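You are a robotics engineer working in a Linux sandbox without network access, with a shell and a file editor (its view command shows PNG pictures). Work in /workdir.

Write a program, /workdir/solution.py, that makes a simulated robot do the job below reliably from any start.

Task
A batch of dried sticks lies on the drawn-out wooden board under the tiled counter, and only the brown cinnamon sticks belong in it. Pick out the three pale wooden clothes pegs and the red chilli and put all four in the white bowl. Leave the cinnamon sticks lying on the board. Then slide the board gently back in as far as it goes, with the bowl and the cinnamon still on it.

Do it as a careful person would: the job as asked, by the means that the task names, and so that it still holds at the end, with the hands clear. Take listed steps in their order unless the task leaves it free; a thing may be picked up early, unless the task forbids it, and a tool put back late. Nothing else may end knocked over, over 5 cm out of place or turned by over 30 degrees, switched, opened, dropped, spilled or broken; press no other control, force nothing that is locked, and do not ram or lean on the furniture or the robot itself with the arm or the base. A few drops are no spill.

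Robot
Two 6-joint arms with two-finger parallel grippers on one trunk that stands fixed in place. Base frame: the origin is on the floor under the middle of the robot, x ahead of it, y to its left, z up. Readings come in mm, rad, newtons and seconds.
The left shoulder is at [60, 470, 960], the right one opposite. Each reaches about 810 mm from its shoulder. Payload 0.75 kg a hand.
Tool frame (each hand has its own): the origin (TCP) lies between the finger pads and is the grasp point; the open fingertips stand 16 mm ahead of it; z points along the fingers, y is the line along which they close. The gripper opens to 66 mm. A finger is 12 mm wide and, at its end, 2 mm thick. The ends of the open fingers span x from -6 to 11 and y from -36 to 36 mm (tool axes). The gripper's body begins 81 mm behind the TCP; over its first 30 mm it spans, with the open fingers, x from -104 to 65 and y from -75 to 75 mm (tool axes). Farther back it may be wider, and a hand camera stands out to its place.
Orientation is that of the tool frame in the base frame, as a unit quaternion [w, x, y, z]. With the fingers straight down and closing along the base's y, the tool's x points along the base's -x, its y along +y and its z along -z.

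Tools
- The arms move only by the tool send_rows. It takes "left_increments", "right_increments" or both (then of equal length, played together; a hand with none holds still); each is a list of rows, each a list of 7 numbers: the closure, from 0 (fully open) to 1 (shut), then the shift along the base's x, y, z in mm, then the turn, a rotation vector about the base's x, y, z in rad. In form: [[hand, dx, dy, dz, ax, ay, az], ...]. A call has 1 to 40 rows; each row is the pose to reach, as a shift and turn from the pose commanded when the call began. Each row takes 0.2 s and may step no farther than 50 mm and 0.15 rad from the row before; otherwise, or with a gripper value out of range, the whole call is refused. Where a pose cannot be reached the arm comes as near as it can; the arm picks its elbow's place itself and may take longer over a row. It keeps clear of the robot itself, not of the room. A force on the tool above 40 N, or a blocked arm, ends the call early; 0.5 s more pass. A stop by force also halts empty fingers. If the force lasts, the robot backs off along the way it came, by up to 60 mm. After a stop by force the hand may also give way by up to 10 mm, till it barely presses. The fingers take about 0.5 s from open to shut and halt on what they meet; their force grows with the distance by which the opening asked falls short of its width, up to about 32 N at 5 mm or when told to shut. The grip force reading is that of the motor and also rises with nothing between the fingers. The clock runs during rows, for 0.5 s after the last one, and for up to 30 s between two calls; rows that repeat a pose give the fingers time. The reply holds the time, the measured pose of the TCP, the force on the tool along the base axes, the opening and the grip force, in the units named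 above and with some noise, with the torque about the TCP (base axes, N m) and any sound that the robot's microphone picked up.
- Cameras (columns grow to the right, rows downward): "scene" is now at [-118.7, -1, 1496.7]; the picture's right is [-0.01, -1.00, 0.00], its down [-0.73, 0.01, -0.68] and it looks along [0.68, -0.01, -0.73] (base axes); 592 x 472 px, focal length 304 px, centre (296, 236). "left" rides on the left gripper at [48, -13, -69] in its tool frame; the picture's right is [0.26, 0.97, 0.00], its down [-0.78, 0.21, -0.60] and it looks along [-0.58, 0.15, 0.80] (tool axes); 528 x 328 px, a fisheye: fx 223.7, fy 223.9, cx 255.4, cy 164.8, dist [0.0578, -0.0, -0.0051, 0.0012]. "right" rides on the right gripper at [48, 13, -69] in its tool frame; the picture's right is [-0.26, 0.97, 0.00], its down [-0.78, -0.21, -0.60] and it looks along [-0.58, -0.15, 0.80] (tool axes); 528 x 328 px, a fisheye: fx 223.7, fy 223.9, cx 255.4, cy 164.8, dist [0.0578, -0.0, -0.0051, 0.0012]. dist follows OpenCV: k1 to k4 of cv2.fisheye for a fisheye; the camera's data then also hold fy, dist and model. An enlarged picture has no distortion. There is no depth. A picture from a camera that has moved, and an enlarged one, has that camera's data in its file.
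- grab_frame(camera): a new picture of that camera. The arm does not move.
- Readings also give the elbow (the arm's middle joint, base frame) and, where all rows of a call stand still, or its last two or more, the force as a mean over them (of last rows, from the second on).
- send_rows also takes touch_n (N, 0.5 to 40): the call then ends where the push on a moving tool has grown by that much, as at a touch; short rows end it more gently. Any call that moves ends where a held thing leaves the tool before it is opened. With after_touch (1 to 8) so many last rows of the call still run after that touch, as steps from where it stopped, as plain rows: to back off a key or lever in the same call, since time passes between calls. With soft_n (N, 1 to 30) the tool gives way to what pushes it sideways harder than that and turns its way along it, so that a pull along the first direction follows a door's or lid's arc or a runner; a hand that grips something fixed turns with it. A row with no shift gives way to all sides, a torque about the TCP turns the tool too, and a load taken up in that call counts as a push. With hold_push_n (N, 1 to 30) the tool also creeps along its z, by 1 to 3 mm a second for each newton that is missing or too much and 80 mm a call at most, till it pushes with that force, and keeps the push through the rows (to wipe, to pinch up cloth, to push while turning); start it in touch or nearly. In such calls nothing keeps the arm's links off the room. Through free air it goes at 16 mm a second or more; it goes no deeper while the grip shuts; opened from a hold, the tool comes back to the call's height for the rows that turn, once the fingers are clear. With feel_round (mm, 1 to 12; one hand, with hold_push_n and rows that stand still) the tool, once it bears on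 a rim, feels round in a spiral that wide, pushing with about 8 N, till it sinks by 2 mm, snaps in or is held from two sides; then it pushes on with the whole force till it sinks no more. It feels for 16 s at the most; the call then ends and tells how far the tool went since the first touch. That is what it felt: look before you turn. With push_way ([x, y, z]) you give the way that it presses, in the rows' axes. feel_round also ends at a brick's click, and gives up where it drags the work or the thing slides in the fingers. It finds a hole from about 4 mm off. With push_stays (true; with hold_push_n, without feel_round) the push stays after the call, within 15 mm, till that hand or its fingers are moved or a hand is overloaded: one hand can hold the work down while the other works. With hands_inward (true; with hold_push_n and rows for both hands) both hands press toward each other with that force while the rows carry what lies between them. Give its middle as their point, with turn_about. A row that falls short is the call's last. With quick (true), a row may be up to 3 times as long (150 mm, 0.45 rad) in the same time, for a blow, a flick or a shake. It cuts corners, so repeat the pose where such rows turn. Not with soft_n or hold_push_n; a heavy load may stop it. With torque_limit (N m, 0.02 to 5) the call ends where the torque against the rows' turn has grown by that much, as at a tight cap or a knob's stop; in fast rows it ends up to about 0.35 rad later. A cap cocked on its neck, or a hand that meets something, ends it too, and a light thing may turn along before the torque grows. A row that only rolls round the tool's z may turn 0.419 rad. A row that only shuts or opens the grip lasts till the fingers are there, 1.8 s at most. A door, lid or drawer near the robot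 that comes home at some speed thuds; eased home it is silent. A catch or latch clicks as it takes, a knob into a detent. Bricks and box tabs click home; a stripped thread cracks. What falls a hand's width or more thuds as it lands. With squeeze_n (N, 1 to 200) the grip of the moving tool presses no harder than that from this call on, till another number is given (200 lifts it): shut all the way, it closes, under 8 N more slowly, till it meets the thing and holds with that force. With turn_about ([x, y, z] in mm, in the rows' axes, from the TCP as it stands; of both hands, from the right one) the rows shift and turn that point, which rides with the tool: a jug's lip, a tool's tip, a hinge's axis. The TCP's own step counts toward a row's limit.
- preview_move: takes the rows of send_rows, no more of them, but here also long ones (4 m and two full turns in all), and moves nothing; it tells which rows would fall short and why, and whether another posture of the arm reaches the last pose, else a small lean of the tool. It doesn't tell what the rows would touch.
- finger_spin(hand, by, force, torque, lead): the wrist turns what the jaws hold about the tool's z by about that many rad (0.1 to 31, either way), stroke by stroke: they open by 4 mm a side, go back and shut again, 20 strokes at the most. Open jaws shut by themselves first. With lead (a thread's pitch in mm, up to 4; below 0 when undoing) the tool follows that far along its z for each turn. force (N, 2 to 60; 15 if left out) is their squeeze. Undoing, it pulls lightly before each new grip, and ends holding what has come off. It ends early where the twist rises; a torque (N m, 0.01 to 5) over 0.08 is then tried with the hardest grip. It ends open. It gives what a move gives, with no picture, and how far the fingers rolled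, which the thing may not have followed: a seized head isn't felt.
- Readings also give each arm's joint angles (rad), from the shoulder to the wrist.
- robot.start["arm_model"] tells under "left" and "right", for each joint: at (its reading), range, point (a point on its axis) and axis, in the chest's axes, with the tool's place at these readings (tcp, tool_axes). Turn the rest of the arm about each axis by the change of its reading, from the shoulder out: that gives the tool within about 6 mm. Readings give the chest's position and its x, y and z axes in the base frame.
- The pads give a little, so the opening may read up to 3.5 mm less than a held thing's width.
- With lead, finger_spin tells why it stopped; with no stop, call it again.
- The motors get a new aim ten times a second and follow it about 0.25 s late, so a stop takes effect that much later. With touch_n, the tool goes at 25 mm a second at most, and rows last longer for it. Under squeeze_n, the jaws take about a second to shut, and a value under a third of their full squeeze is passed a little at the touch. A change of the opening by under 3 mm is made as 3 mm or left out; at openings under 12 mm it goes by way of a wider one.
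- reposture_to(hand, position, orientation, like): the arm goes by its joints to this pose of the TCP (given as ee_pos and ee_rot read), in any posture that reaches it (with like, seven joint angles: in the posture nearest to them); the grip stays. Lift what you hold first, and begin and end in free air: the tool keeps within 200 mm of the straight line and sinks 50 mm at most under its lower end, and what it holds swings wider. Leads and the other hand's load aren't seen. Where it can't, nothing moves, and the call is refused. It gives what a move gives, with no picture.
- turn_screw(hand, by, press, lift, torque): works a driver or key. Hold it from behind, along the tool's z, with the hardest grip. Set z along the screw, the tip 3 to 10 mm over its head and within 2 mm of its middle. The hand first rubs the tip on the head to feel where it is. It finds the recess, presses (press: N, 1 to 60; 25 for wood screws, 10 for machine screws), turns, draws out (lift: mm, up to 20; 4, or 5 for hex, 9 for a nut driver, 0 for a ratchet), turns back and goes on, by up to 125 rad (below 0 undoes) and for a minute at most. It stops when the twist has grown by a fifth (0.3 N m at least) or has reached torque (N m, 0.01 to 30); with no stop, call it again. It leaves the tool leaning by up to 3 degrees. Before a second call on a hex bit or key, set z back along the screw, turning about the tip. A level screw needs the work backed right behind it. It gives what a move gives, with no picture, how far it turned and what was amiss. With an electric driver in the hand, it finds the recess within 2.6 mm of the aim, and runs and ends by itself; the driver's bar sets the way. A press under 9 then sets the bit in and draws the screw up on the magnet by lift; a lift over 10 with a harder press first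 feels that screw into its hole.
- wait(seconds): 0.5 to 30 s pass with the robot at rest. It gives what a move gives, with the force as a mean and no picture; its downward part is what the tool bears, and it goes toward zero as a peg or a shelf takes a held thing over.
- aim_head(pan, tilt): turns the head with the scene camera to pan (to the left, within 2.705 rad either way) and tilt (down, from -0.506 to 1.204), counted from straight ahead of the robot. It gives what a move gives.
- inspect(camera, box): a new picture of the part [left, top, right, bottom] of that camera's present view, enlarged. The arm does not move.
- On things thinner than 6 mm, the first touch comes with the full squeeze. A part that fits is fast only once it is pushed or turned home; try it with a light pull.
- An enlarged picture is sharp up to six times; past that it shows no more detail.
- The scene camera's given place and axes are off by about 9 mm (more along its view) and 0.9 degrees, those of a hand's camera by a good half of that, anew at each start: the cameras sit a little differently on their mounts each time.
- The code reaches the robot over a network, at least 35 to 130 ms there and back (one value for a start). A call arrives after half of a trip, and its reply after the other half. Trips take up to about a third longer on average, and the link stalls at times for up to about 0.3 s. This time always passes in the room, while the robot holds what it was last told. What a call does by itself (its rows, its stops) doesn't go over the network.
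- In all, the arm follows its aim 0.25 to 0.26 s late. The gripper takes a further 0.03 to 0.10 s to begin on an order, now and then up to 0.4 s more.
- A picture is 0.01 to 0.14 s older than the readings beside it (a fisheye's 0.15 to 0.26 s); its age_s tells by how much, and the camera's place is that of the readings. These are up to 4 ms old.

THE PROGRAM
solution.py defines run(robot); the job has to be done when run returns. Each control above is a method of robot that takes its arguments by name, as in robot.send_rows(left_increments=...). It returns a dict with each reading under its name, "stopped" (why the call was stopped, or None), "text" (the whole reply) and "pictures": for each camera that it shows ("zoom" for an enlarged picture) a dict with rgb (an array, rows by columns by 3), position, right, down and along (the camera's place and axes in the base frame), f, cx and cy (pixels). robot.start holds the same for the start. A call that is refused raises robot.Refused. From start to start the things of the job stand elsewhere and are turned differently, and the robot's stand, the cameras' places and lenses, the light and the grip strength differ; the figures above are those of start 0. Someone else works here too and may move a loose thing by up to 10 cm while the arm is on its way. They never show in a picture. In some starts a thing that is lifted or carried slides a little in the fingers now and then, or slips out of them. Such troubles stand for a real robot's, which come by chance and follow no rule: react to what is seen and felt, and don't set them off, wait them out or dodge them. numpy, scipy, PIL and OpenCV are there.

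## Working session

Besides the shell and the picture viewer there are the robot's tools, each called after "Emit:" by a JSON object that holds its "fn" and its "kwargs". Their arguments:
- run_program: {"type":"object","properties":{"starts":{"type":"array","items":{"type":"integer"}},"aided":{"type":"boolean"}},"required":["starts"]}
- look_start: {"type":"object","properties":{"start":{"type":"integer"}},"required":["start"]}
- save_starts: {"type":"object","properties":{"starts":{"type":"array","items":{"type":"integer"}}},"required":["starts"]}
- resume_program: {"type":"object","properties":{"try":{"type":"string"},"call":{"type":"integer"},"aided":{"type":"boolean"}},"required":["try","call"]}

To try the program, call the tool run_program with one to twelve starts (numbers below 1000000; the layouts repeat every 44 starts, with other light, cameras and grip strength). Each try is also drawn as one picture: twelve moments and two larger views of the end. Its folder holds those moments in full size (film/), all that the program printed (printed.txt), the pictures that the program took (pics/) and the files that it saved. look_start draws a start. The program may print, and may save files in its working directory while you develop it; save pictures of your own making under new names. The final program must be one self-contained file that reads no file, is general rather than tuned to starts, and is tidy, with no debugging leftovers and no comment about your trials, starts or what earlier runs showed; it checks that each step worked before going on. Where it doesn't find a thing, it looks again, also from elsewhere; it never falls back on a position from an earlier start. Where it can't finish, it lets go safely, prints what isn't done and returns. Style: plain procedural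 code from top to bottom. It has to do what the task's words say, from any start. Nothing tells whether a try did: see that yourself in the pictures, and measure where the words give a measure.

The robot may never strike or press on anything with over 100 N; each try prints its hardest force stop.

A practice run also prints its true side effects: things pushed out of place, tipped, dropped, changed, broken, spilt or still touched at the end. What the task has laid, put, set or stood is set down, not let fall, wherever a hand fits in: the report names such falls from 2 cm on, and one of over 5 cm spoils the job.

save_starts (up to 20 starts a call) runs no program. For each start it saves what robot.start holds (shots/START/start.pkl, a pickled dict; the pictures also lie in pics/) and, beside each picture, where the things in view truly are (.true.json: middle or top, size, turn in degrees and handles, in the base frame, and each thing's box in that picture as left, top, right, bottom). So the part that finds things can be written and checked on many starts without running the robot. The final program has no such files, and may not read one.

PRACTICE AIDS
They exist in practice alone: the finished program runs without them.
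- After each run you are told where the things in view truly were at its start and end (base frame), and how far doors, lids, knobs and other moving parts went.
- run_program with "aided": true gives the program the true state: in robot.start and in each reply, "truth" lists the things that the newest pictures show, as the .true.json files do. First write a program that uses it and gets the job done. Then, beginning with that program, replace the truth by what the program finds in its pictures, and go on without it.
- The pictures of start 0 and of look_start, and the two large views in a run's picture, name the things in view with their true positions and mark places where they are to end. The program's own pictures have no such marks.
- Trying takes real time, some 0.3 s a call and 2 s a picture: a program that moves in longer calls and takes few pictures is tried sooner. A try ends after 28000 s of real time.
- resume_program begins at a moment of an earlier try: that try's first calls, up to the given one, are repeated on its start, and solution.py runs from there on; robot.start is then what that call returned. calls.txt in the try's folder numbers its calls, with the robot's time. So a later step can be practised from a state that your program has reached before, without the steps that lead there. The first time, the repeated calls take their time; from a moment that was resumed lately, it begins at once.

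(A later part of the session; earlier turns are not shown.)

View /workdir/dev/m0.png

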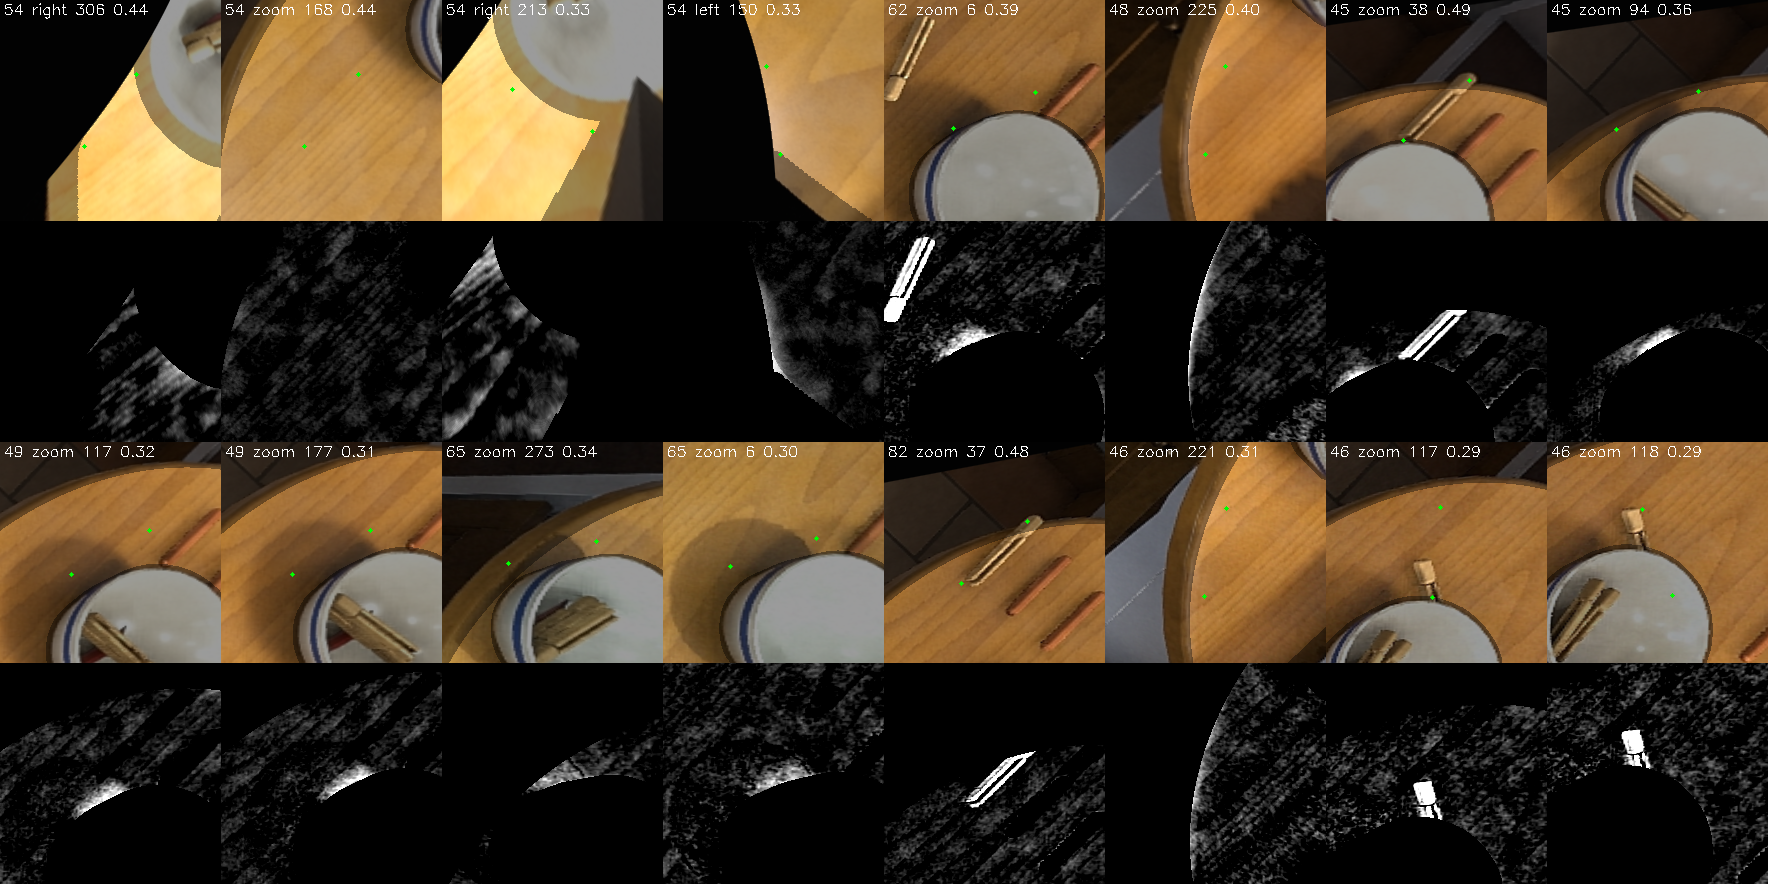

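```bash
cd /workdir; ls; ls dev dev/parts; cat dev/parts/p0_head.py dev/parts/p1_arm.py
```

```text
dev
pics
runs
shots
solution.py
start0
dev:
a.png
build.sh
cal1.py
cal2.py
dbg.py
e1.py
e2.py
e3.py
e4.py
e5.py
e6.py
ed.py
env.py
fr.py
fr2.py
lb.sh
lib0.py
lv.sh
m0.png
m1.png
m2.png
m3.png
mean.npy
mkexp.sh
mm.py
mont.py
parts
parts_v1
parts_v2
parts_v3
reach.py
rim.py
s2.py
summ.py
t1.py
t2.py
t3.py
t4.py
t_rim.py
t_sag.py
t_seq.py
tb.py
tb2.py
tb3.py
tb4.py
tb5.py
tp.py
tp2.py
tv.py
tv2.py
tv3.py
tv4.py
tv5.py
tv6.py
tv7.py
tv8.py
util.py

dev/parts:
p0_head.py
p1_arm.py
p2_vision.py
p3_plan.py
p4_job.py
"""Put the clothes pegs and the chilli in the bowl, then slide the board in.

Lengths are in mm and angles in rad. Places are in the robot's base frame.
"""
import cv2
import numpy as np
from scipy.optimize import minimize
from scipy.spatial.transform import Rotation

UP = np.array([0.0, 0.0, 1.0])

# The robot.
SHOULDER = {"left": np.array([60.0, 470.0, 960.0]), "right": np.array([60.0, -470.0, 960.0])}
UPPER_ARM, FOREARM, HAND = 305.9, 300.1, 200.0
LOWEST_UPPER_ARM = 1.419    # from the vertical
FINGERTIP = 16.0            # ahead of the TCP
FULL_OPENING = 66.0

# The furniture: a board with straight sides and a half-elliptic nose, under a counter.
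BOARD_TOP, BOARD_THICKNESS = 800.0, 28.0
BOARD_HALF_WIDTH, BOARD_NOSE = 314.0, 262.0
RAIL_BOTTOM, COUNTER_TOP = 831.0, 892.0
BOARD_HOME = 144.0          # about this much of the board stands out when it is at its stop

# The things. The bowl's outside is given as (radius, height) from its foot to its rim.
BOWL_PROFILE = np.array([(34.0, 800.0), (54.0, 816.0), (66.0, 838.0), (74.0, 861.0)])
RIM_RADIUS, RIM_HEIGHT = BOWL_PROFILE[-1]
LENGTH = {"peg": 90.0, "chilli": 68.0, "cinnamon": 80.0}
THICKNESS = 12.0
WANTED = {"peg": 3, "chilli": 1}
SURE_FIT = {"peg": 0.45, "chilli": 0.32, "cinnamon": 0.45}
SQUEEZE = {"peg": 20.0, "chilli": 6.0}      # N
PILE = (8.0, 20.0, 30.0, 34.0)              # over the bowl's foot, with none to three things in it
LEEWAY = 46.0                               # how far from its place the bowl may end

# The hand's ways.
CLEAR_HEIGHT = RIM_HEIGHT + 45.0            # fingertips pass over everything on the board
FAR_HEIGHT, NEAR_HEIGHT = 105.0, 30.0       # over a pose, where the hand's camera looks
RELEASE_OPENING, HOOK_OPENING = 24.0, 48.0
HOOK_RADIUS, HOOK_DEPTH = 61.0, 18.0        # where a fingertip meets the inside of the bowl, below its rim
PUSH_RUN_UP = 60.0

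latest = {}     # the robot's newest readings
closure = {}    # what each gripper was last told


def unit(angle):
    """The level unit vector(s) at this angle from the base's x."""
    angle = np.asarray(angle, float)
    return np.stack([np.cos(angle), np.sin(angle), np.zeros_like(angle)], -1)


def level(vector):
    """The vector(s) without their upward part."""
    return vector * np.array([1.0, 1.0, 0.0])


def norm(vector):
    return np.linalg.norm(vector, axis=-1)


def bearing(vector):
    return np.arctan2(vector[..., 1], vector[..., 0])


def grid(*axes):
    """Every combination of the given values, as one flat array for each axis."""
    return [a.ravel() for a in np.meshgrid(*[np.asarray(a, float) for a in axes], indexing="ij")]


# ---------------------------------------------------------------- the arms

def attitude(heading, pitch, roll=0.0):
    """Fingers down, then pitched toward the heading and rolled to the left of it."""
    angles = np.stack(np.broadcast_arrays(heading, roll, np.pi - pitch), -1)
    return Rotation.from_euler("ZXY", angles).as_matrix()


def solve_joints(hand, position, rotation):
    """Joint angles for the pose(s), and the slack (about in mm) before the nearest limit of the arm."""
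    wrist = position - HAND * rotation[..., 2] - SHOULDER[hand]
    span, waist = norm(wrist), bearing(wrist)
    slope = np.arctan2(norm(level(wrist)), wrist[..., 2])
    upper = slope - np.arccos(np.minimum((UPPER_ARM ** 2 + span ** 2 - FOREARM ** 2) / (2 * UPPER_ARM * span), 1.0))
    fore = slope + np.arccos(np.minimum((FOREARM ** 2 + span ** 2 - UPPER_ARM ** 2) / (2 * FOREARM * span), 1.0))
    turn = np.swapaxes(Rotation.from_euler("ZY", np.stack([waist, fore], -1)).as_matrix(), -1, -2) @ rotation
    twist = np.arctan2(turn[..., 1, 2], turn[..., 0, 2])
    bend = np.arccos(np.clip(turn[..., 2, 2], -1.0, 1.0))
    spin = np.arctan2(turn[..., 2, 1], -turn[..., 2, 0])
    slack = np.min([UPPER_ARM + FOREARM - 4.0 - span, 250.0 * (LOWEST_UPPER_ARM - upper), 100.0 * (bend - 0.2),
                    100.0 * (2.2 - bend), 60.0 * (2.0 - np.abs(twist)), 60.0 * (3.0 - np.abs(spin))], 0)
    return np.stack([waist, upper, fore, twist, bend, spin], -1), slack


def forward(hand, joints):
    """The TCP's positions and rotations for an array of joint angles."""
    upper = Rotation.from_euler("ZY", joints[:, [0, 1]])
    fore = Rotation.from_euler("ZY", joints[:, [0, 2]])
    tool = fore * Rotation.from_euler("ZYZ", joints[:, 3:])
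    return SHOULDER[hand] + UPPER_ARM * upper.apply(UP) + FOREARM * fore.apply(UP) + HAND * tool.apply(UP), tool.as_matrix()


def gripper_points(opening):
    """Points on the two fingers, and on the body with its cameras, in the tool frame."""
    behind, x, y, side = grid(np.arange(0, 92, 7), (-1, 0, 1), (0, 1), (-1, 1))
    fingers = np.stack([x * np.minimum(6 + 0.42 * behind, 30),
                        side * (opening / 2 + y * np.minimum(2 + 0.45 * behind, 25)), FINGERTIP - behind], -1)
    rail = grid((-30, 30), np.linspace(-75, 75, 7), (-81, -111))
    cameras = grid((-104, -70, 45, 65), (-25, 0, 25), (-75, -111))
    return fingers, np.vstack([np.stack(rail, -1), np.stack(cameras, -1)])


def carried(points, position, rotation):
    """Tool frame points as they lie at the pose(s)."""
    return position[..., None, :] + points @ np.swapaxes(rotation, -1, -2)


def pose(hand):
    w, x, y, z = latest[f"{hand}_ee_rot"]
    return np.array(latest[f"{hand}_ee_pos"], float), Rotation.from_quat([x, y, z, w]).as_matrix()


def turn_between(start, end):
    """The rotation vector(s) that take one attitude to the other."""
    return Rotation.from_matrix(end @ np.swapaxes(start, -1, -2)).as_rotvec()


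def send(robot, hand, steps, **options):
    """Play shifts and turns with the hand's present closure. Tells whether they ran to their end."""
    rows = [[closure[hand], *map(float, step)] for step in steps]
    latest.update(robot.send_rows(**{f"{hand}_increments": rows}, **options))
    return latest["stopped"] is None


def follow(robot, hand, positions, rotations):
    """Go through these poses, a row each, and come to rest."""
    position, rotation = pose(hand)
    positions, rotations = np.vstack([positions, positions[-1:]]), np.vstack([rotations, rotations[-1:]])
    for first in range(0, len(positions), 22):
        part = slice(first, first + 22)
        if not send(robot, hand, np.hstack([positions[part] - position, turn_between(rotation, rotations[part])])):
            return False
        position, rotation = positions[part][-1], rotations[part][-1]
    return True


def glide(robot, hand, position, rotation, step=15.0):
    """Move in a straight line, by at most `step` a row."""
    start, facing = pose(hand)
    turn = turn_between(facing, rotation)
    count = int(np.ceil(max(norm(position - start) / step, norm(turn) / 0.08, 1.0)))
    shares = np.arange(1, count + 1)[:, None] / count
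    return follow(robot, hand, start + shares * (position - start), Rotation.from_rotvec(shares * turn).as_matrix() @ facing)


def swing(robot, hand, position, rotation, step=30.0):
    """Move joint by joint, which keeps within the arm's limits, and never dip on the way."""
    start, facing = pose(hand)
    shares = np.linspace(0.0, 1.0, 400)[:, None]
    joints = (1 - shares) * solve_joints(hand, start, facing)[0] + shares * solve_joints(hand, position, rotation)[0]
    positions, rotations = forward(hand, joints)
    positions[:, 2] = np.maximum(positions[:, 2], np.linspace(start[2], position[2], 400))
    effort = np.cumsum(np.maximum(norm(np.diff(positions, axis=0)) / step, norm(turn_between(rotations[:-1], rotations[1:])) / 0.1))
    rows = 1 + np.searchsorted(effort, np.linspace(0.0, effort[-1], int(effort[-1]) + 2)[1:])
    return follow(robot, hand, positions[rows], rotations[rows])


def settle(robot, hand, position, rotation, tolerance=3.0):
    """Correct what the soft joints leave short of the pose. Tells whether the hand got near it."""
    for _ in range(6):
        now, facing = pose(hand)
        if norm(position - now) < tolerance and norm(turn_between(facing, rotation)) < 0.05:
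            break
        if not glide(robot, hand, position, rotation):
            return False
    return norm(position - pose(hand)[0]) < tolerance + 10.0


def open_to(robot, hand, opening):
    closure[hand] = float(np.clip(1.0 - opening / FULL_OPENING, 0.0, 1.0))
    send(robot, hand, np.zeros((3, 6)))


def shut(robot, hand, force):
    """Close the fingers with this force. Gives the opening at which they stop."""
    closure[hand] = 1.0
    send(robot, hand, np.zeros((7, 6)), squeeze_n=force)
    return latest[f"{hand}_opening"]


def lower(robot, hand, position, rotation):
    """Sink in short steps to the position, or till the hand bears lightly on something. Gives the height that is left."""
    pressed = 0.0
    for _ in range(30):
        height, load = pose(hand)[0][2], latest[f"{hand}_wrist_force"][2]
        if height < position[2] + 1.0 or (pressed > 6.0 and load > 10.0):
            break
        drop = min(max(0.4 * (height - position[2]), 4.0), 12.0)
        if not glide(robot, hand, level(position) + (height - drop) * UP, rotation, step=6.0):
            break
        sunk = height - pose(hand)[0][2]
        pressed = pressed + drop - sunk if load > 3.0 and sunk < 0.3 * drop else 0.0
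    if pressed > 6.0:
        send(robot, hand, [[0.0, 0.0, pressed, 0.0, 0.0, 0.0]])
    return pose(hand)[0][2] - position[2]


def rise(robot, hand, height):
    """Bring the fingertips up to this height, and a little back toward the shoulder."""
    for _ in range(3):
        position, rotation = pose(hand)
        climb = height - (position + FINGERTIP * rotation[:, 2])[2]
        if climb < 10.0:
            return
        back = level(SHOULDER[hand] - position)
        glide(robot, hand, position + (climb + 18.0) * (UP + 0.2 * back / norm(back)), rotation)


def park(robot, hand):
    """Take the hand up and out of the head camera's view of the board."""
    place = SHOULDER[hand] + np.array([190.0, -30.0 * np.sign(SHOULDER[hand][1]), 150.0])
    for _ in range(3):
        if norm(pose(hand)[0] - place) < 40.0:
            return
        rise(robot, hand, CLEAR_HEIGHT)
        swing(robot, hand, place, attitude(0.0, 0.0), step=40.0)
```

```bash
cd /workdir; cat dev/parts/p2_vision.py
```

```text
# ---------------------------------------------------------------- pictures

def project(picture, points):
    """Pixels at which the points appear; far outside for points behind the camera."""
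    offset = points - picture["position"]
    x, y, z = offset @ picture["right"], offset @ picture["down"], offset @ picture["along"]
    if picture.get("model") == "fisheye":
        radius = np.hypot(x, y) + 1e-9
        angle = np.minimum(np.arctan2(radius, z), 1.5)
        scale = angle * np.polyval([*picture["dist"][::-1], 1.0], angle ** 2) / radius
    else:
        scale = 1.0 / np.maximum(z, 1.0)
    return np.stack([picture["cx"] + picture["f"] * x * scale,
                     picture["cy"] + picture.get("fy", picture["f"]) * y * scale], -1)


def sample(image, pixels):
    """The image's values at a two-dimensional array of pixels, zero outside of it."""
    pixels = np.clip(pixels, -9, 9999).astype(np.float32)
    return cv2.remap(image.astype(np.float32), pixels[..., 0], pixels[..., 1], cv2.INTER_LINEAR)


def top_view(picture, middle, half, height, step):
    """The picture as seen on a level square: its points, log colours and which are in sight."""
    ticks = np.arange(-half, half + step / 2, step)
    x, y = np.meshgrid(middle[0] + ticks, middle[1] + ticks)
    points = np.stack([x, y, np.full_like(x, height)], -1)
    pixels = project(picture, points)
    clear = picture.get("clear", np.ones(picture["rgb"].shape[:2]))
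    return points, np.log(sample(picture["rgb"], pixels) + 4.0), sample(clear, pixels) > 0.99


def cast(picture, points, height):
    """Where the points seem to lie on the level plane at this height."""
    eye = picture["position"]
    return eye + (points - eye) * ((eye[2] - height) / np.maximum(eye[2] - points[..., 2], 1.0))[..., None]


def fill_hull(shape, pixels):
    mask = np.zeros(shape, np.uint8)
    corners = np.round(np.clip(pixels, -4000, 4000) * 16).astype(np.int32)
    cv2.fillConvexPoly(mask, cv2.convexHull(corners.reshape(-1, 2)), 1, shift=4)
    return mask > 0


def grow(mask, pixels):
    """The mask widened by so many pixels, or narrowed where that number is negative."""
    disc = cv2.getStructuringElement(cv2.MORPH_ELLIPSE, (2 * abs(pixels) + 1,) * 2)
    return (cv2.dilate if pixels > 0 else cv2.erode)(mask.astype(np.uint8), disc) > 0


def match(image, weights):
    """The weighted sum of the image round each of its points."""
    return cv2.filter2D(image.astype(np.float32), -1, weights, borderType=cv2.BORDER_CONSTANT)


def peak(score, points):
    """The place of the highest score, refined between the grid's points, and that score."""
    row, column = np.unravel_index(score.argmax(), score.shape)
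    near = np.s_[max(row - 2, 0):row + 3, max(column - 2, 0):column + 3]
    weight = np.maximum(score[near] - 0.85 * abs(score[row, column]), 0.0) + 1e-9
    return np.tensordot(weight, points[near], 2) / weight.sum(), score[row, column]


def log_colour(picture):
    return np.log(cv2.GaussianBlur(picture["rgb"].astype(np.float32), (0, 0), 0.8) + 4.0)


def climb(contrast, x, widths):
    """Improve the numbers x for the highest contrast(x, width), with ever narrower edges."""
    for width in widths:
        simplex = np.vstack([x, x + 0.55 * width * np.eye(len(x))])
        x = minimize(lambda x: -contrast(x, width), x, method="Nelder-Mead",
                     options={"initial_simplex": simplex, "xatol": 0.2, "fatol": 1e-4}).x
    return x


# ---------------------------------------------------------------- the board

def board_axes(board):
    """The direction in which the board slides in, and the one across it to the left."""
    return unit(board["heading"]), unit(board["heading"] + np.pi / 2)


def on_board(board, points):
    """How far behind the board's front and how far to the left of its middle the points lie."""
    inward, left = board_axes(board)
    return (points - board["front"]) @ inward, (points - board["front"]) @ left


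def inside_edge(board, points):
    """How far the points lie inside the board's outline."""
    depth, side = on_board(board, points)
    ahead = np.maximum(BOARD_NOSE - depth, 0.0) / BOARD_NOSE
    across = np.abs(side) / BOARD_HALF_WIDTH + 1e-9
    radius = np.hypot(ahead, across)
    return (1.0 - radius) * radius / np.hypot(ahead / BOARD_NOSE, across / BOARD_HALF_WIDTH)


def board_outline(board, eye):
    """Points round the free part of the board as the eye sees it, and their outward normals."""
    inward, left = board_axes(board)
    angle = np.linspace(-np.pi / 2, np.pi / 2, 61)
    straight = np.linspace(BOARD_NOSE, BOARD_NOSE + 150.0, 12)
    depth = np.r_[straight, BOARD_NOSE * (1 - np.cos(angle)), straight]
    angle = np.r_[np.full(12, -np.pi / 2), angle, np.full(12, np.pi / 2)]
    points = board["front"] + np.outer(depth, inward) + np.outer(BOARD_HALF_WIDTH * np.sin(angle), left)
    normals = np.outer(-np.cos(angle) / BOARD_NOSE, inward) + np.outer(np.sin(angle) / BOARD_HALF_WIDTH, left)
    normals /= norm(normals)[:, None]
    facing = ((eye - points) * normals).sum(1) > 0
    return points - np.outer(facing, BOARD_THICKNESS * UP), normals


def woodness(picture):
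    """How strongly each pixel has the board's warm yellow, from 0 to 1."""
    red, green, blue = np.moveaxis(cv2.GaussianBlur(picture["rgb"].astype(np.float32), (0, 0), 0.8), -1, 0)
    yellow = np.maximum(np.minimum(green - blue, 0.7 * (red - blue)), 0.0)
    return np.minimum(yellow / max(np.percentile(yellow, 95), 1.0), 1.0)


def edge_contrast(picture, wood, points, normals, width):
    """For each point, how much more wood there is just inside it than just outside."""
    offsets = np.array([-1.0, -0.4, 0.4, 1.0])[:, None, None] * width * normals
    values = sample(wood, project(picture, points + offsets))
    return values[:2].mean(0) - values[2:].mean(0)


def spot_board(picture):
    """Search for the board's shape wherever both arms could reach its front. Gives a rough pose."""
    step = 10.0
    points, _, _ = top_view(picture, (500.0, 0.0), 1000.0, BOARD_TOP, step)
    wood = sample(woodness(picture), project(picture, points)) ** 2
    reach = np.max([norm(level(points - shoulder)) for shoulder in SHOULDER.values()], 0)
    x, y = np.meshgrid(*[np.arange(-660.0, 661.0, step)] * 2)
    around = np.stack([x, y, np.zeros_like(x)], -1)
    found = []
    for heading in np.radians(np.arange(-72, 73, 8)):
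        trial = {"front": np.zeros(3), "heading": heading}
        inside, depth = inside_edge(trial, around), on_board(trial, around)[0]
        top = (inside > 0) & (depth < 420)
        beyond = (inside > -60) & (depth < 580) & ((inside < -10) | (depth > 520))
        score = match(wood, top / top.sum() - beyond / beyond.sum())
        front, fit = peak(np.where(reach < 850, score, -1.0), points)
        found.append({"front": front, "heading": heading, "fit": fit})
    return max(found, key=lambda board: board["fit"])


def advanced(picture, distance):
    """The picture with its camera moved along its view."""
    return dict(picture, position=picture["position"] + distance * picture["along"])


def fit_board(picture, rough):
    """Fit the board's outline, the rail over it, and how much nearer the camera is than it says."""
    wood, colour = woodness(picture), log_colour(picture)
    warmth = np.minimum(colour[..., 0] - colour[..., 2], 1.0)

    def pose(x):
        return {"front": np.array([x[0], x[1], BOARD_TOP]), "heading": x[2] / 300.0, "counter": x[3], "advance": 3 * x[4]}

    def contrast(x, width):
        board = pose(x)
        view = advanced(picture, board["advance"])
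        inward, left = board_axes(board)
        rail = level(board["front"]) + board["counter"] * inward + RAIL_BOTTOM * UP + np.outer(np.arange(-270, 271, 20), left)
        return (edge_contrast(view, wood, *board_outline(board, view["position"]), width).mean()
                + 0.5 * edge_contrast(view, warmth, rail, np.tile(inward, (len(rail), 1)), width).mean())

    fits = []
    for advance in (-10.0, 0.0, 10.0):
        x = max(([*rough["front"][:2], 300.0 * rough["heading"], depth, advance] for depth in range(380, 560, 5)),
                key=lambda x: contrast(x, 30.0))
        x = climb(contrast, np.array(x), (30.0, 15.0, 8.0, 4.0))
        fits.append(dict(pose(x), fit=contrast(x, 6.0)))
    return max(fits, key=lambda board: board["fit"])


# ---------------------------------------------------------------- the bowl

def bowl_points(middle):
    rings = BOWL_PROFILE[:, :1, None] * unit(np.linspace(0, 2 * np.pi, 48, endpoint=False))
    return level(middle) + rings + BOWL_PROFILE[:, 1:, None] * UP


def find_bowl(picture, board, guess, radius):
    """Match the bowl's white silhouette within this radius of the guess. Gives the middle of its rim and the fit."""
    step, guess = 2.0, level(guess) + RIM_HEIGHT * UP
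    for half in (radius, 20.0):
        points, colour, seen = top_view(picture, guess, half + 150.0, RIM_HEIGHT, step)
        if seen.sum() < 500:
            return guess, 0.0
        blue = colour[..., 2] - colour[..., 0]
        wood, china = np.percentile(blue[seen], [20, 97])
        white = np.clip((blue - wood) / max(china - wood, 0.5) * 4.0 - 2.2, -1.0, 1.0) * seen
        outline = (cast(picture, bowl_points(guess), RIM_HEIGHT) - guess)[..., :2] / step + 75
        body, mouth = fill_hull((151, 151), outline), fill_hull((151, 151), outline[-1])
        inner, outer = mouth & ~grow(mouth, -4), grow(mouth, 4) & ~body
        shape = 0.4 * inner / inner.sum() - 0.4 * outer / outer.sum() + 0.2 * mouth / mouth.sum()
        possible = (inside_edge(board, points) > -10.0) & (on_board(board, points)[0] < board["counter"] - 40.0)
        guess, fit = peak(np.where(possible & (norm(level(points - guess)) < half), match(white, shape), -1.0), points)
    return guess, fit


def fit_rim(picture, guess):
    """Fit the bowl's rim with its height and tilt left free. Gives its middle, its upward normal and the fit."""
    around = unit(np.linspace(0, 2 * np.pi, 120, endpoint=False))
    inside = project(picture, guess + np.array([0.65, 0.85])[:, None, None] * RIM_RADIUS * around)
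    seen = sample(picture["clear"], inside) > 0.99
    if seen.sum() < 40:
        return guess, UP, 0.0
    colour, white = log_colour(picture), 1.0
    for value, spread in ((colour[..., 2] - colour[..., 0], 0.23), (colour[..., 2], 0.35)):
        white = white * np.clip(2.0 + (value - np.percentile(sample(value, inside)[seen], 70)) / spread, 0.0, 1.0)

    def contrast(x, width):
        rim = project(picture, x[:3] + RIM_RADIUS * around + np.outer(around[:, :2] @ x[3:], UP))
        outward = (np.roll(rim, 1, 0) - np.roll(rim, -1, 0))[:, ::-1] * (1.0, -1.0)
        pixels = rim + np.array([-1.0, -0.4, 0.4, 1.0])[:, None, None] * 1.5 * width * outward / norm(outward)[:, None]
        values, clear = sample(white, pixels), sample(picture["clear"], pixels).min(0) > 0.99
        unlikely = ((x[2] - RIM_HEIGHT) / 70.0) ** 2 + (norm(x[3:]) / 30.0) ** 2
        return (values[:2].mean(0) - values[2:].mean(0))[clear].sum() / (clear.sum() + 20.0) - unlikely

    x = climb(contrast, np.r_[guess, 0.0, 0.0], (12.0, 6.0, 2.5))
    return x[:3], np.r_[-x[3:] / RIM_RADIUS, 1.0], contrast(x, 3.0)


# ---------------------------------------------------------------- pegs, chilli and cinnamon

def from_thing(thing, points):
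    """Distance of the points from the thing's surface."""
    offset, axis = points - thing["at"], unit(thing["yaw"])
    half = (LENGTH[thing["kind"]] - THICKNESS) / 2
    return norm(offset - np.clip(offset @ axis, -half, half)[..., None] * axis) - THICKNESS / 2


def bar(kind, yaw, offsets, step):
    """Weights that take the mean over a thing lying at this yaw, less the mean round about it."""
    along, across = np.abs(offsets @ unit(yaw)), np.abs(offsets @ unit(yaw + np.pi / 2))

    def box(margin):
        return (np.clip((LENGTH[kind] / 2 + margin - along) / step + 0.5, 0.0, 1.0)
                * np.clip((THICKNESS / 2 + margin - across) / step + 0.5, 0.0, 1.0))

    body, around = box(0.0), box(9.0) - box(1.0)
    return (body / body.sum() - around / around.sum()).astype(np.float32)


def evidence(colour, seen, step):
    """For each kind of thing, how clearly each point's colour differs from the board's in that way."""
    def against_board(value):
        value = np.where(seen, value - np.median(value[seen]), 0.0)
        coarse = np.clip(value * 200 + 128, 0, 255).astype(np.uint8)
        return (value - (cv2.medianBlur(coarse, 2 * int(24 / step) + 1) - 128.0) / 200) * seen

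    pale = against_board(colour[..., 1] - colour[..., 0])
    ruddy = -against_board(colour[..., 1] - 0.7 * colour[..., 0] - 0.3 * colour[..., 2])
    red = cv2.morphologyEx(np.clip((ruddy - 0.25) / 0.15, 0.0, 1.0), cv2.MORPH_CLOSE, np.ones((int(8 / step),) * 2))
    return {"peg": np.clip(pale / 0.1, 0.0, 1.0) * (ruddy < 0.08),
            "chilli": red,
            "cinnamon": np.clip((ruddy - 0.05) / 0.1, 0.0, 1.0) * ~grow(red > 0.9, int(3 / step))}


def find_bars(kind, proof, points, doubt, step, most, unseen=None):
    """The best places for things of one kind, given the doubt about each place, each with its fit from 0 to 1.

    With `unseen`, a thing may run on into that part of the view.
    """
    yaws = np.radians(np.arange(0, 180, 6))
    x, y = np.meshgrid(*[np.arange(-round(57 / step), round(57 / step) + 1) * step] * 2)
    shapes = [bar(kind, yaw, np.stack([x, y, np.zeros_like(x)], -1), step) for yaw in yaws]
    scores = np.array([match(proof, shape) for shape in shapes])
    if unseen is not None:
        scores += [0.5 * match(unseen, np.maximum(shape, 0.0)) for shape in shapes]
    score, found = scores.max(0) - doubt, []
    for _ in range(most):
        at, by_yaw = peak(score, points)[0], scores.reshape(len(yaws), -1)[:, score.argmax()]
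        weight = np.maximum(by_yaw - 0.8 * abs(by_yaw.max()), 0.0) + 1e-9
        thing = {"kind": kind, "at": at, "yaw": np.angle(weight @ np.exp(2j * yaws)) / 2}
        found.append(dict(thing, fit=float((bar(kind, thing["yaw"], points - at, step) * proof).sum())))
        distance = from_thing(thing, points)
        proof = proof * (distance > 3.0)
        score[distance < 8.0] = -1.0
    return sorted(found, key=lambda thing: -thing["fit"])


def board_view(picture, world, middle, half, step, margin):
    """A top view at the things' height. Only the bare board counts as seen, not the bowl or what is beyond the edge."""
    points, colour, seen = top_view(picture, middle, half, BOARD_TOP + THICKNESS / 2, step)
    below = cast(picture, points, BOARD_TOP)
    bowl = fill_hull(seen.shape, (cast(picture, bowl_points(world["bowl"]), points[0, 0, 2]) - points[0, 0])[..., :2] / step)
    seen &= (inside_edge(world, below) > margin) & (on_board(world, below)[0] < world["counter"] + 15.0)
    return points, colour, seen & ~grow(bowl, int(margin / step))


def find_things(picture, world, margin):
    """Everything that may be lying on the board, looking no nearer than the margin to its edge and the bowl."""
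    step = 1.5
    points, colour, seen = board_view(picture, world, world["front"] + 230.0 * board_axes(world)[0], 390.0, step, margin)
    if seen.sum() < 2000:
        return []
    proofs, doubt = evidence(colour, seen, step), 1.0 * (inside_edge(world, points) < 0)
    return [thing for kind in LENGTH for thing in find_bars(kind, proofs[kind], points, doubt, step, 6)
            if thing["fit"] > 0.55 * SURE_FIT[kind]]


def find_again(picture, world, thing, radius):
    """The best place for this thing within about the radius of where it was taken to be."""
    step = 1.0
    points, colour, seen = board_view(picture, world, thing["at"], radius + 80.0, step, 2.0)
    if seen.sum() < 2000:
        return dict(thing, fit=0.0)
    proof, distance = evidence(colour, seen, step)[thing["kind"]], norm(points - thing["at"])
    doubt = np.maximum(distance - 22.0, 0.0) / 100.0 + (distance > radius)
    return find_bars(thing["kind"], proof, points, doubt, step, 1, unseen=~seen)[0]
```

```bash
cd /workdir; cat dev/parts/p3_plan.py
```

```text
# ---------------------------------------------------------------- planning

def shortfall(value, wanted, scale):
    return (np.maximum(wanted - value, 0.0) / scale) ** 2


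def from_bowl(world, points, hollow=False):
    """Distance of the points from the bowl, taken as solid or, for a hand that reaches in, as a wall."""
    radius, height = norm(level(points - world["bowl"])), points[..., 2] - world["bowl"][2] + RIM_HEIGHT
    wall = radius - np.interp(height, BOWL_PROFILE[:, 1], BOWL_PROFILE[:, 0])
    if hollow:
        wall = np.abs(wall + 2.0) - 2.0
    return np.where(height > RIM_HEIGHT, np.hypot(np.maximum(wall, 0.0), height - RIM_HEIGHT), 0.9 * wall)


def from_counter(world, points):
    return np.hypot(np.maximum(world["counter"] - on_board(world, points)[0], 0.0),
                    np.maximum(points[..., 2] - COUNTER_TOP, 0.0))


def hover(position, rotation, height):
    """The place this high over a pose: straight above it at first, then back along the fingers."""
    straight = min(height, 18.0)
    return position + straight * UP + (height - straight) * rotation[..., 2] / rotation[..., 2:, 2]


def reach_cost(hand, position, rotation, heights):
    """What it costs to come near the arm's limits at the pose(s) and over them."""
    slack = np.min([solve_joints(hand, hover(position, rotation, height), rotation)[1] for height in heights], 0)
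    return np.where(slack > 2.0, shortfall(slack, 22.0, 10.0), np.inf)


def room_cost(world, position, rotation, opening, things, heights):
    """What it costs to bring the gripper near the bowl, the furniture and these things."""
    fingers, body = gripper_points(opening)
    points = np.vstack([fingers, body])
    room = np.full(len(position), np.inf)
    for height in heights:
        placed = carried(points, hover(position, rotation, height), rotation)
        room = np.min([room, from_bowl(world, placed).min(1), from_counter(world, placed).min(1),
                       placed[:, len(fingers):, 2].min(1) - BOARD_TOP], 0)
    cost = np.where(room > 2.0, shortfall(room, 25.0, 9.0), np.inf)
    low = carried(np.vstack([fingers[:48], gripper_points(THICKNESS)[0][:48], body]), position, rotation)
    for thing in things:
        gap = from_thing(thing, low).min(1)
        cost += np.where(gap > -1.0, shortfall(gap, 13.0, 4.0 if thing["kind"] == "cinnamon" else 6.0), np.inf)
    return cost


def sweep_cost(thing, point, skew, others):
    """What it costs when fingers that close askew at the point(s) swing the thing toward these others."""
    spine = np.linspace(-0.5, 0.5, 9) * (LENGTH[thing["kind"]] - THICKNESS) - ((point - thing["at"]) @ unit(thing["yaw"]))[:, None]
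    swept = point[:, None] + spine[..., None] * unit(thing["yaw"] + np.outer([0.0, 0.5, 1.0], skew))[:, :, None]
    cost = np.zeros(len(point))
    for other in others:
        gap = from_thing(other, swept).min(-1) - THICKNESS / 2
        cost += shortfall(gap.min(0), np.minimum(gap[0], 14.0), 3.0 if other["kind"] == "cinnamon" else 8.0)
    return cost


def cheapest(cost, extra):
    """The index and cost of the best candidate. The dearer `extra` cost is only worked out as far as needed."""
    order = np.argsort(cost)
    best, least = order[0], np.inf
    for first in range(0, len(order), 400):
        batch = order[first:first + 400]
        batch = batch[cost[batch] < least]
        if len(batch) == 0:
            break
        total = cost[batch] + extra(batch)
        if total.min() < least:
            best, least = batch[total.argmin()], total.min()
    return best, least


def tip_down(point, rotation, opening):
    """The TCP's place(s) at which the fingertips just touch the board on either side of the point."""
    lowest = 5.0 * np.abs(rotation[..., 2, 0]) + opening / 2 * np.abs(rotation[..., 2, 1])
    return level(point) + (BOARD_TOP + lowest)[..., None] * UP - FINGERTIP * rotation[..., 2]


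def plan_grasp(hand, world, thing, keep=None):
    """The best way for this hand to take the thing; with `keep`, one near that earlier plan."""
    end, skew, pitch, roll, offset = grid((0, 180), (0, -12, 12, -24, 24, -35, 35, -45, 45), (-15, 0, 10, 20, 28, 34, 40, 45, 52),
                                          (0, -8, 8, -15, 15), np.arange(-3, 4) * 0.12 * LENGTH[thing["kind"]])
    rotation = attitude(thing["yaw"] + np.radians(end + skew), np.radians(pitch), np.radians(roll))
    point = thing["at"] + offset[:, None] * unit(thing["yaw"] + np.radians(end))
    others = [other for other in world["things"] if other is not thing and norm(other["at"] - thing["at"]) < 220.0]
    cost = (skew / 25) ** 2 + (roll / 10) ** 2 + (5.5 * offset / LENGTH[thing["kind"]]) ** 2 + ((pitch - 22) / 35) ** 2
    cost += sweep_cost(thing, point, np.radians(skew), others)
    if keep is not None:
        cost += (norm(turn_between(keep["rotation"], rotation)) / 0.25) ** 2 + ((offset - keep["offset"]) / 14) ** 2
    width = THICKNESS / np.cos(np.radians(skew)) + 14.0 * np.abs(np.tan(np.radians(skew)))
    plans = []
    for opening in (46.0, 34.0, 25.0):
        position = tip_down(point, rotation, opening)
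        play = (opening - width) / 2
        base = np.where(play > 4.0, cost + shortfall(play, 14.0, 6.0), np.inf) + (opening * np.sin(np.radians(roll)) / 6) ** 2
        best, total = cheapest(base + reach_cost(hand, position, rotation, (0.0, NEAR_HEIGHT, FAR_HEIGHT)),
                               lambda i: room_cost(world, position[i], rotation[i], opening, others, (0.0, NEAR_HEIGHT, 60.0)))
        plans.append({"hand": hand, "position": position[best], "rotation": rotation[best], "opening": opening,
                      "offset": offset[best], "cost": total})
    return min(plans, key=lambda plan: plan["cost"])


def hold_of(kind, rotation, offset):
    """How a thing that was taken off the board in this attitude lies in the tool frame."""
    axis = np.cross(rotation[:, 1], UP)
    axis /= norm(axis)
    middle = FINGERTIP * rotation[:, 2] + (THICKNESS / 2 - 5.0 * abs(rotation[2, 0])) * UP - offset * axis
    return {"kind": kind, "middle": middle @ rotation, "axis": axis @ rotation}


def plan_release(hand, world, hold):
    """The best pose in which to lay the held thing in the bowl, on what is there already."""
    pile = world["bowl"][2] - RIM_HEIGHT + BOARD_TOP + PILE[min(len(world["in_bowl"]), len(PILE) - 1)]
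    outward = bearing(world["bowl"] - SHOULDER[hand])
    turn, pitch, roll, short, height = grid((0, -20, 20, -40, 40), np.arange(5, 46, 5), (0, -12, 12), (-8, 0, 8, 16), np.arange(6, 43, 4))
    rotation = attitude(outward + np.radians(turn), np.radians(pitch), np.radians(roll))
    middle = level(world["bowl"]) - short[:, None] * unit(outward) + (pile + height)[:, None] * UP
    position = middle - rotation @ hold["middle"]
    reach = (LENGTH[hold["kind"]] - THICKNESS) / 2
    ends = carried(hold["middle"] + np.outer([-reach, reach], hold["axis"]), position, rotation)
    fits = np.minimum((-from_bowl(world, ends) - 4.0).min(1), ends[..., 2].min(1) - pile + 1.0) - THICKNESS / 2
    cost = (height / 14) ** 2 + (short / 12) ** 2 + (turn / 60) ** 2 + (roll / 20) ** 2 + shortfall(fits, 4.0, 4.0)
    cost = np.where(fits > 0.0, cost, np.inf) + reach_cost(hand, position, rotation, (0.0, NEAR_HEIGHT, FAR_HEIGHT))
    points = np.vstack(gripper_points(RELEASE_OPENING))

    def room(i):
        placed = carried(points, position[i], rotation[i])
        gap = np.minimum(from_bowl(world, placed, hollow=True), from_counter(world, placed)).min(1)
        return np.where(gap > 3.0, shortfall(gap, 16.0, 6.0), np.inf)

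    best, total = cheapest(cost, room)
    return {"position": position[best], "rotation": rotation[best], "cost": total}


def plan_relay(hand, world, hold, facing):
    """Where on the board to lay the held thing, level as it was taken, so that the other hand can take it."""
    other = "left" if hand == "right" else "right"
    inward, left = board_axes(world)
    depth, side, turn = grid(np.arange(50, 260, 25), np.arange(-200, 201, 25), np.arange(-180, 180, 15))
    spot = world["front"] + depth[:, None] * inward + side[:, None] * left + THICKNESS / 2 * UP
    rotation = Rotation.from_euler("z", turn, degrees=True).as_matrix() @ facing
    position, axis = spot - rotation @ hold["middle"], rotation @ hold["axis"]
    ends = spot[:, None] + np.outer([-0.5, 0.0, 0.5], np.ones(3)) * LENGTH[hold["kind"]] * axis[:, None]
    gap = np.min([inside_edge(world, ends) - 10.0, from_bowl(world, ends) - 35.0,
                  *[from_thing(thing, ends) for thing in world["things"]]], 0).min(1)
    cost = np.where(gap > 15.0, shortfall(gap, 45.0, 15.0), np.inf) + reach_cost(hand, position, rotation, (0.0, NEAR_HEIGHT, FAR_HEIGHT))
    takes = [attitude(bearing(way * axis), np.radians(pitch)) for way in (1, -1) for pitch in (15, 33)]
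    costs = np.array([reach_cost(other, tip_down(spot, take, 46.0), take, (0.0, NEAR_HEIGHT, FAR_HEIGHT)) for take in takes])
    take = np.array(takes)[costs.argmin(0), np.arange(len(spot))]

    def room(i):
        return (room_cost(world, position[i], rotation[i], RELEASE_OPENING, world["things"], (0.0, 60.0))
                + room_cost(world, tip_down(spot[i], take[i], 46.0), take[i], 46.0, world["things"], (0.0, 60.0)))

    best, total = cheapest(cost + costs.min(0) + (norm(level(position - pose(hand)[0])) / 300) ** 2, room)
    return {"position": position[best], "rotation": rotation[best], "cost": total}


def travel_left(world, spots, leeway):
    """How much farther the board may go in with the bowl on these spots.

    The bowl is too tall to pass under the counter, and it must not end out of place: it has to stay
    within the leeway either of its place on the board or of its place in the room.
    """
    depth, side = on_board(world, spots)
    forward, aside = world["bowl_place"][0] - depth, world["bowl_place"][1] - side
    till_astray = forward - world["slid"] + np.sqrt(np.maximum(leeway ** 2 - aside ** 2, 0.0))
    till_astray = np.where(np.hypot(forward, aside) < leeway, np.inf, np.where(np.abs(aside) < leeway, till_astray, -np.inf))
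    return np.minimum(np.minimum(world["counter"] - depth - RIM_RADIUS - 4.0, world["counter"] - BOARD_HOME + 16.0), till_astray)


def plan_draw(world, gain):
    """How far to draw the bowl toward the front so that the board goes in farthest. None unless that gains so much."""
    inward, left = board_axes(world)
    length, astray = np.arange(-80.0, 360.0, 2.0), world["bowl_place"][1] - on_board(world, world["bowl"])[1]
    shift = np.outer(astray * (1.0 - np.exp(-np.abs(length) / RIM_RADIUS)), left) - np.outer(length, inward)
    spots = world["bowl"] + shift
    worth = travel_left(world, spots, LEEWAY - 6.0) - 0.02 * np.abs(length)
    worth[inside_edge(world, spots) < BOWL_PROFILE[0, 0] + 12.0] = -np.inf
    way = level(world["bowl"]) + np.linspace(0.0, 1.0, 20)[:, None, None] * shift + (BOARD_TOP + THICKNESS / 2) * UP
    for thing in world["things"]:
        gap = from_thing(thing, way) - BOWL_PROFILE[1, 0]
        worth[gap.min(0) < np.minimum(gap[0] - 0.5, 6.0)] = -np.inf
    secure = inside_edge(world, world["bowl"]) > BOWL_PROFILE[0, 0]
    staying = travel_left(world, world["bowl"], LEEWAY) if secure else -np.inf
    return length[worth.argmax()] if worth.max() > staying + gain else None


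def plan_hook(hand, world, length):
    """How this hand can hook one fingertip inside the bowl and draw it this far toward the front.

    The bowl swings into line behind the fingertip and turns as it does. So the fingertip runs along
    the line through the bowl's own place, which also undoes what an earlier draw has turned.
    """
    inward, left = board_axes(world)
    aside = np.clip(world["bowl_place"][1] - on_board(world, world["bowl"])[1], -30.0, 30.0)
    pull, ahead = -np.sign(length) * inward, np.sqrt(HOOK_RADIUS ** 2 - aside ** 2)
    way, turn, pitch, roll = grid((-1, 1), (0, 15, 30, 40, 50), np.arange(0, 43, 7), np.arange(-21, 29, 7))
    rotation = attitude(bearing(pull) + np.radians(way * (90 - turn)), np.radians(pitch), np.radians(way * roll))
    tip = way[:, None] * HOOK_OPENING / 2 * rotation[..., 1] + FINGERTIP * rotation[..., 2]
    touch = world["bowl"] + aside * left + ahead * pull - HOOK_DEPTH * UP - tip
    start, shift = touch - 13.0 * pull, (13.0 + abs(length) + 0.6 * (HOOK_RADIUS - ahead)) * pull
    cost = ((pitch / 35) ** 2 + (turn / 60) ** 2 + ((roll - 7) / 20) ** 2
            + reach_cost(hand, start, rotation, (0.0, 36.0, 90.0)) + reach_cost(hand, start + shift, rotation, (0.0, 60.0)))
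    fingers, body = gripper_points(HOOK_OPENING)
    flank = fingers[(fingers[:, 1] > 0) & (fingers[:, 2] < FINGERTIP - 10.0)]

    def room(i):
        placed = np.hstack([carried(np.vstack([fingers, body]), hover(start[i], rotation[i], height), rotation[i]) for height in (0.0, 18.0, 36.0)])
        gap = np.minimum(from_bowl(world, placed, hollow=True), from_counter(world, placed) - 10.0).min(1)
        placed = carried(flank * np.where([False, True, False], way[i, None, None], 1.0), touch[i] - 10.0 * UP, rotation[i])
        clear = np.where(placed[..., 2] < world["bowl"][2], -from_bowl(world, placed) - 4.0, np.inf).min(1)
        return np.where(gap > 3.0, shortfall(gap, 12.0, 5.0) + shortfall(clear, 3.0, 3.5), np.inf)

    best, total = cheapest(cost, room)
    return {"hand": hand, "position": start[best], "rotation": rotation[best], "shift": shift, "cost": total}


def plan_push(hand, world, distance):
    """Where and how this hand's shut fingers can push on the board's edge over the whole distance."""
    inward, left = board_axes(world)
    side, turn, pitch = grid(np.arange(-215, 216, 10), np.arange(-75, 76, 15), (15, 25, 35))
    depth = BOARD_NOSE * (1 - np.sqrt(1 - (side / BOARD_HALF_WIDTH) ** 2))
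    rotation = attitude(world["heading"] + np.radians(turn), np.radians(pitch))
    position = (world["front"] + np.outer(depth - 5.0, inward) + np.outer(side, left)
                - 0.65 * BOARD_THICKNESS * UP - FINGERTIP * rotation[..., 2])
    cost = (side / 130) ** 2 + (turn / 50) ** 2 + ((pitch - 25) / 15) ** 2
    cost = cost + reach_cost(hand, position - PUSH_RUN_UP * inward, rotation, (0.0, NEAR_HEIGHT, 130.0))
    for share in (0.5, 1.0):
        cost = cost + reach_cost(hand, position + (share * distance + 10.0) * inward, rotation, (0.0,))
    points = np.vstack(gripper_points(0.0))

    def room(i):
        placed = carried(points, position[i], rotation[i])
        gap = np.min([from_bowl(world, placed) - 15.0, from_counter(world, placed + distance * inward),
                      *[from_thing(thing, placed) + 15.0 for thing in world["things"]]], 0).min(1)
        return np.where(gap > 10.0, shortfall(gap, 35.0, 10.0), np.inf)

    best, total = cheapest(cost, room)
    return {"hand": hand, "position": position[best], "rotation": rotation[best], "cost": total}
```

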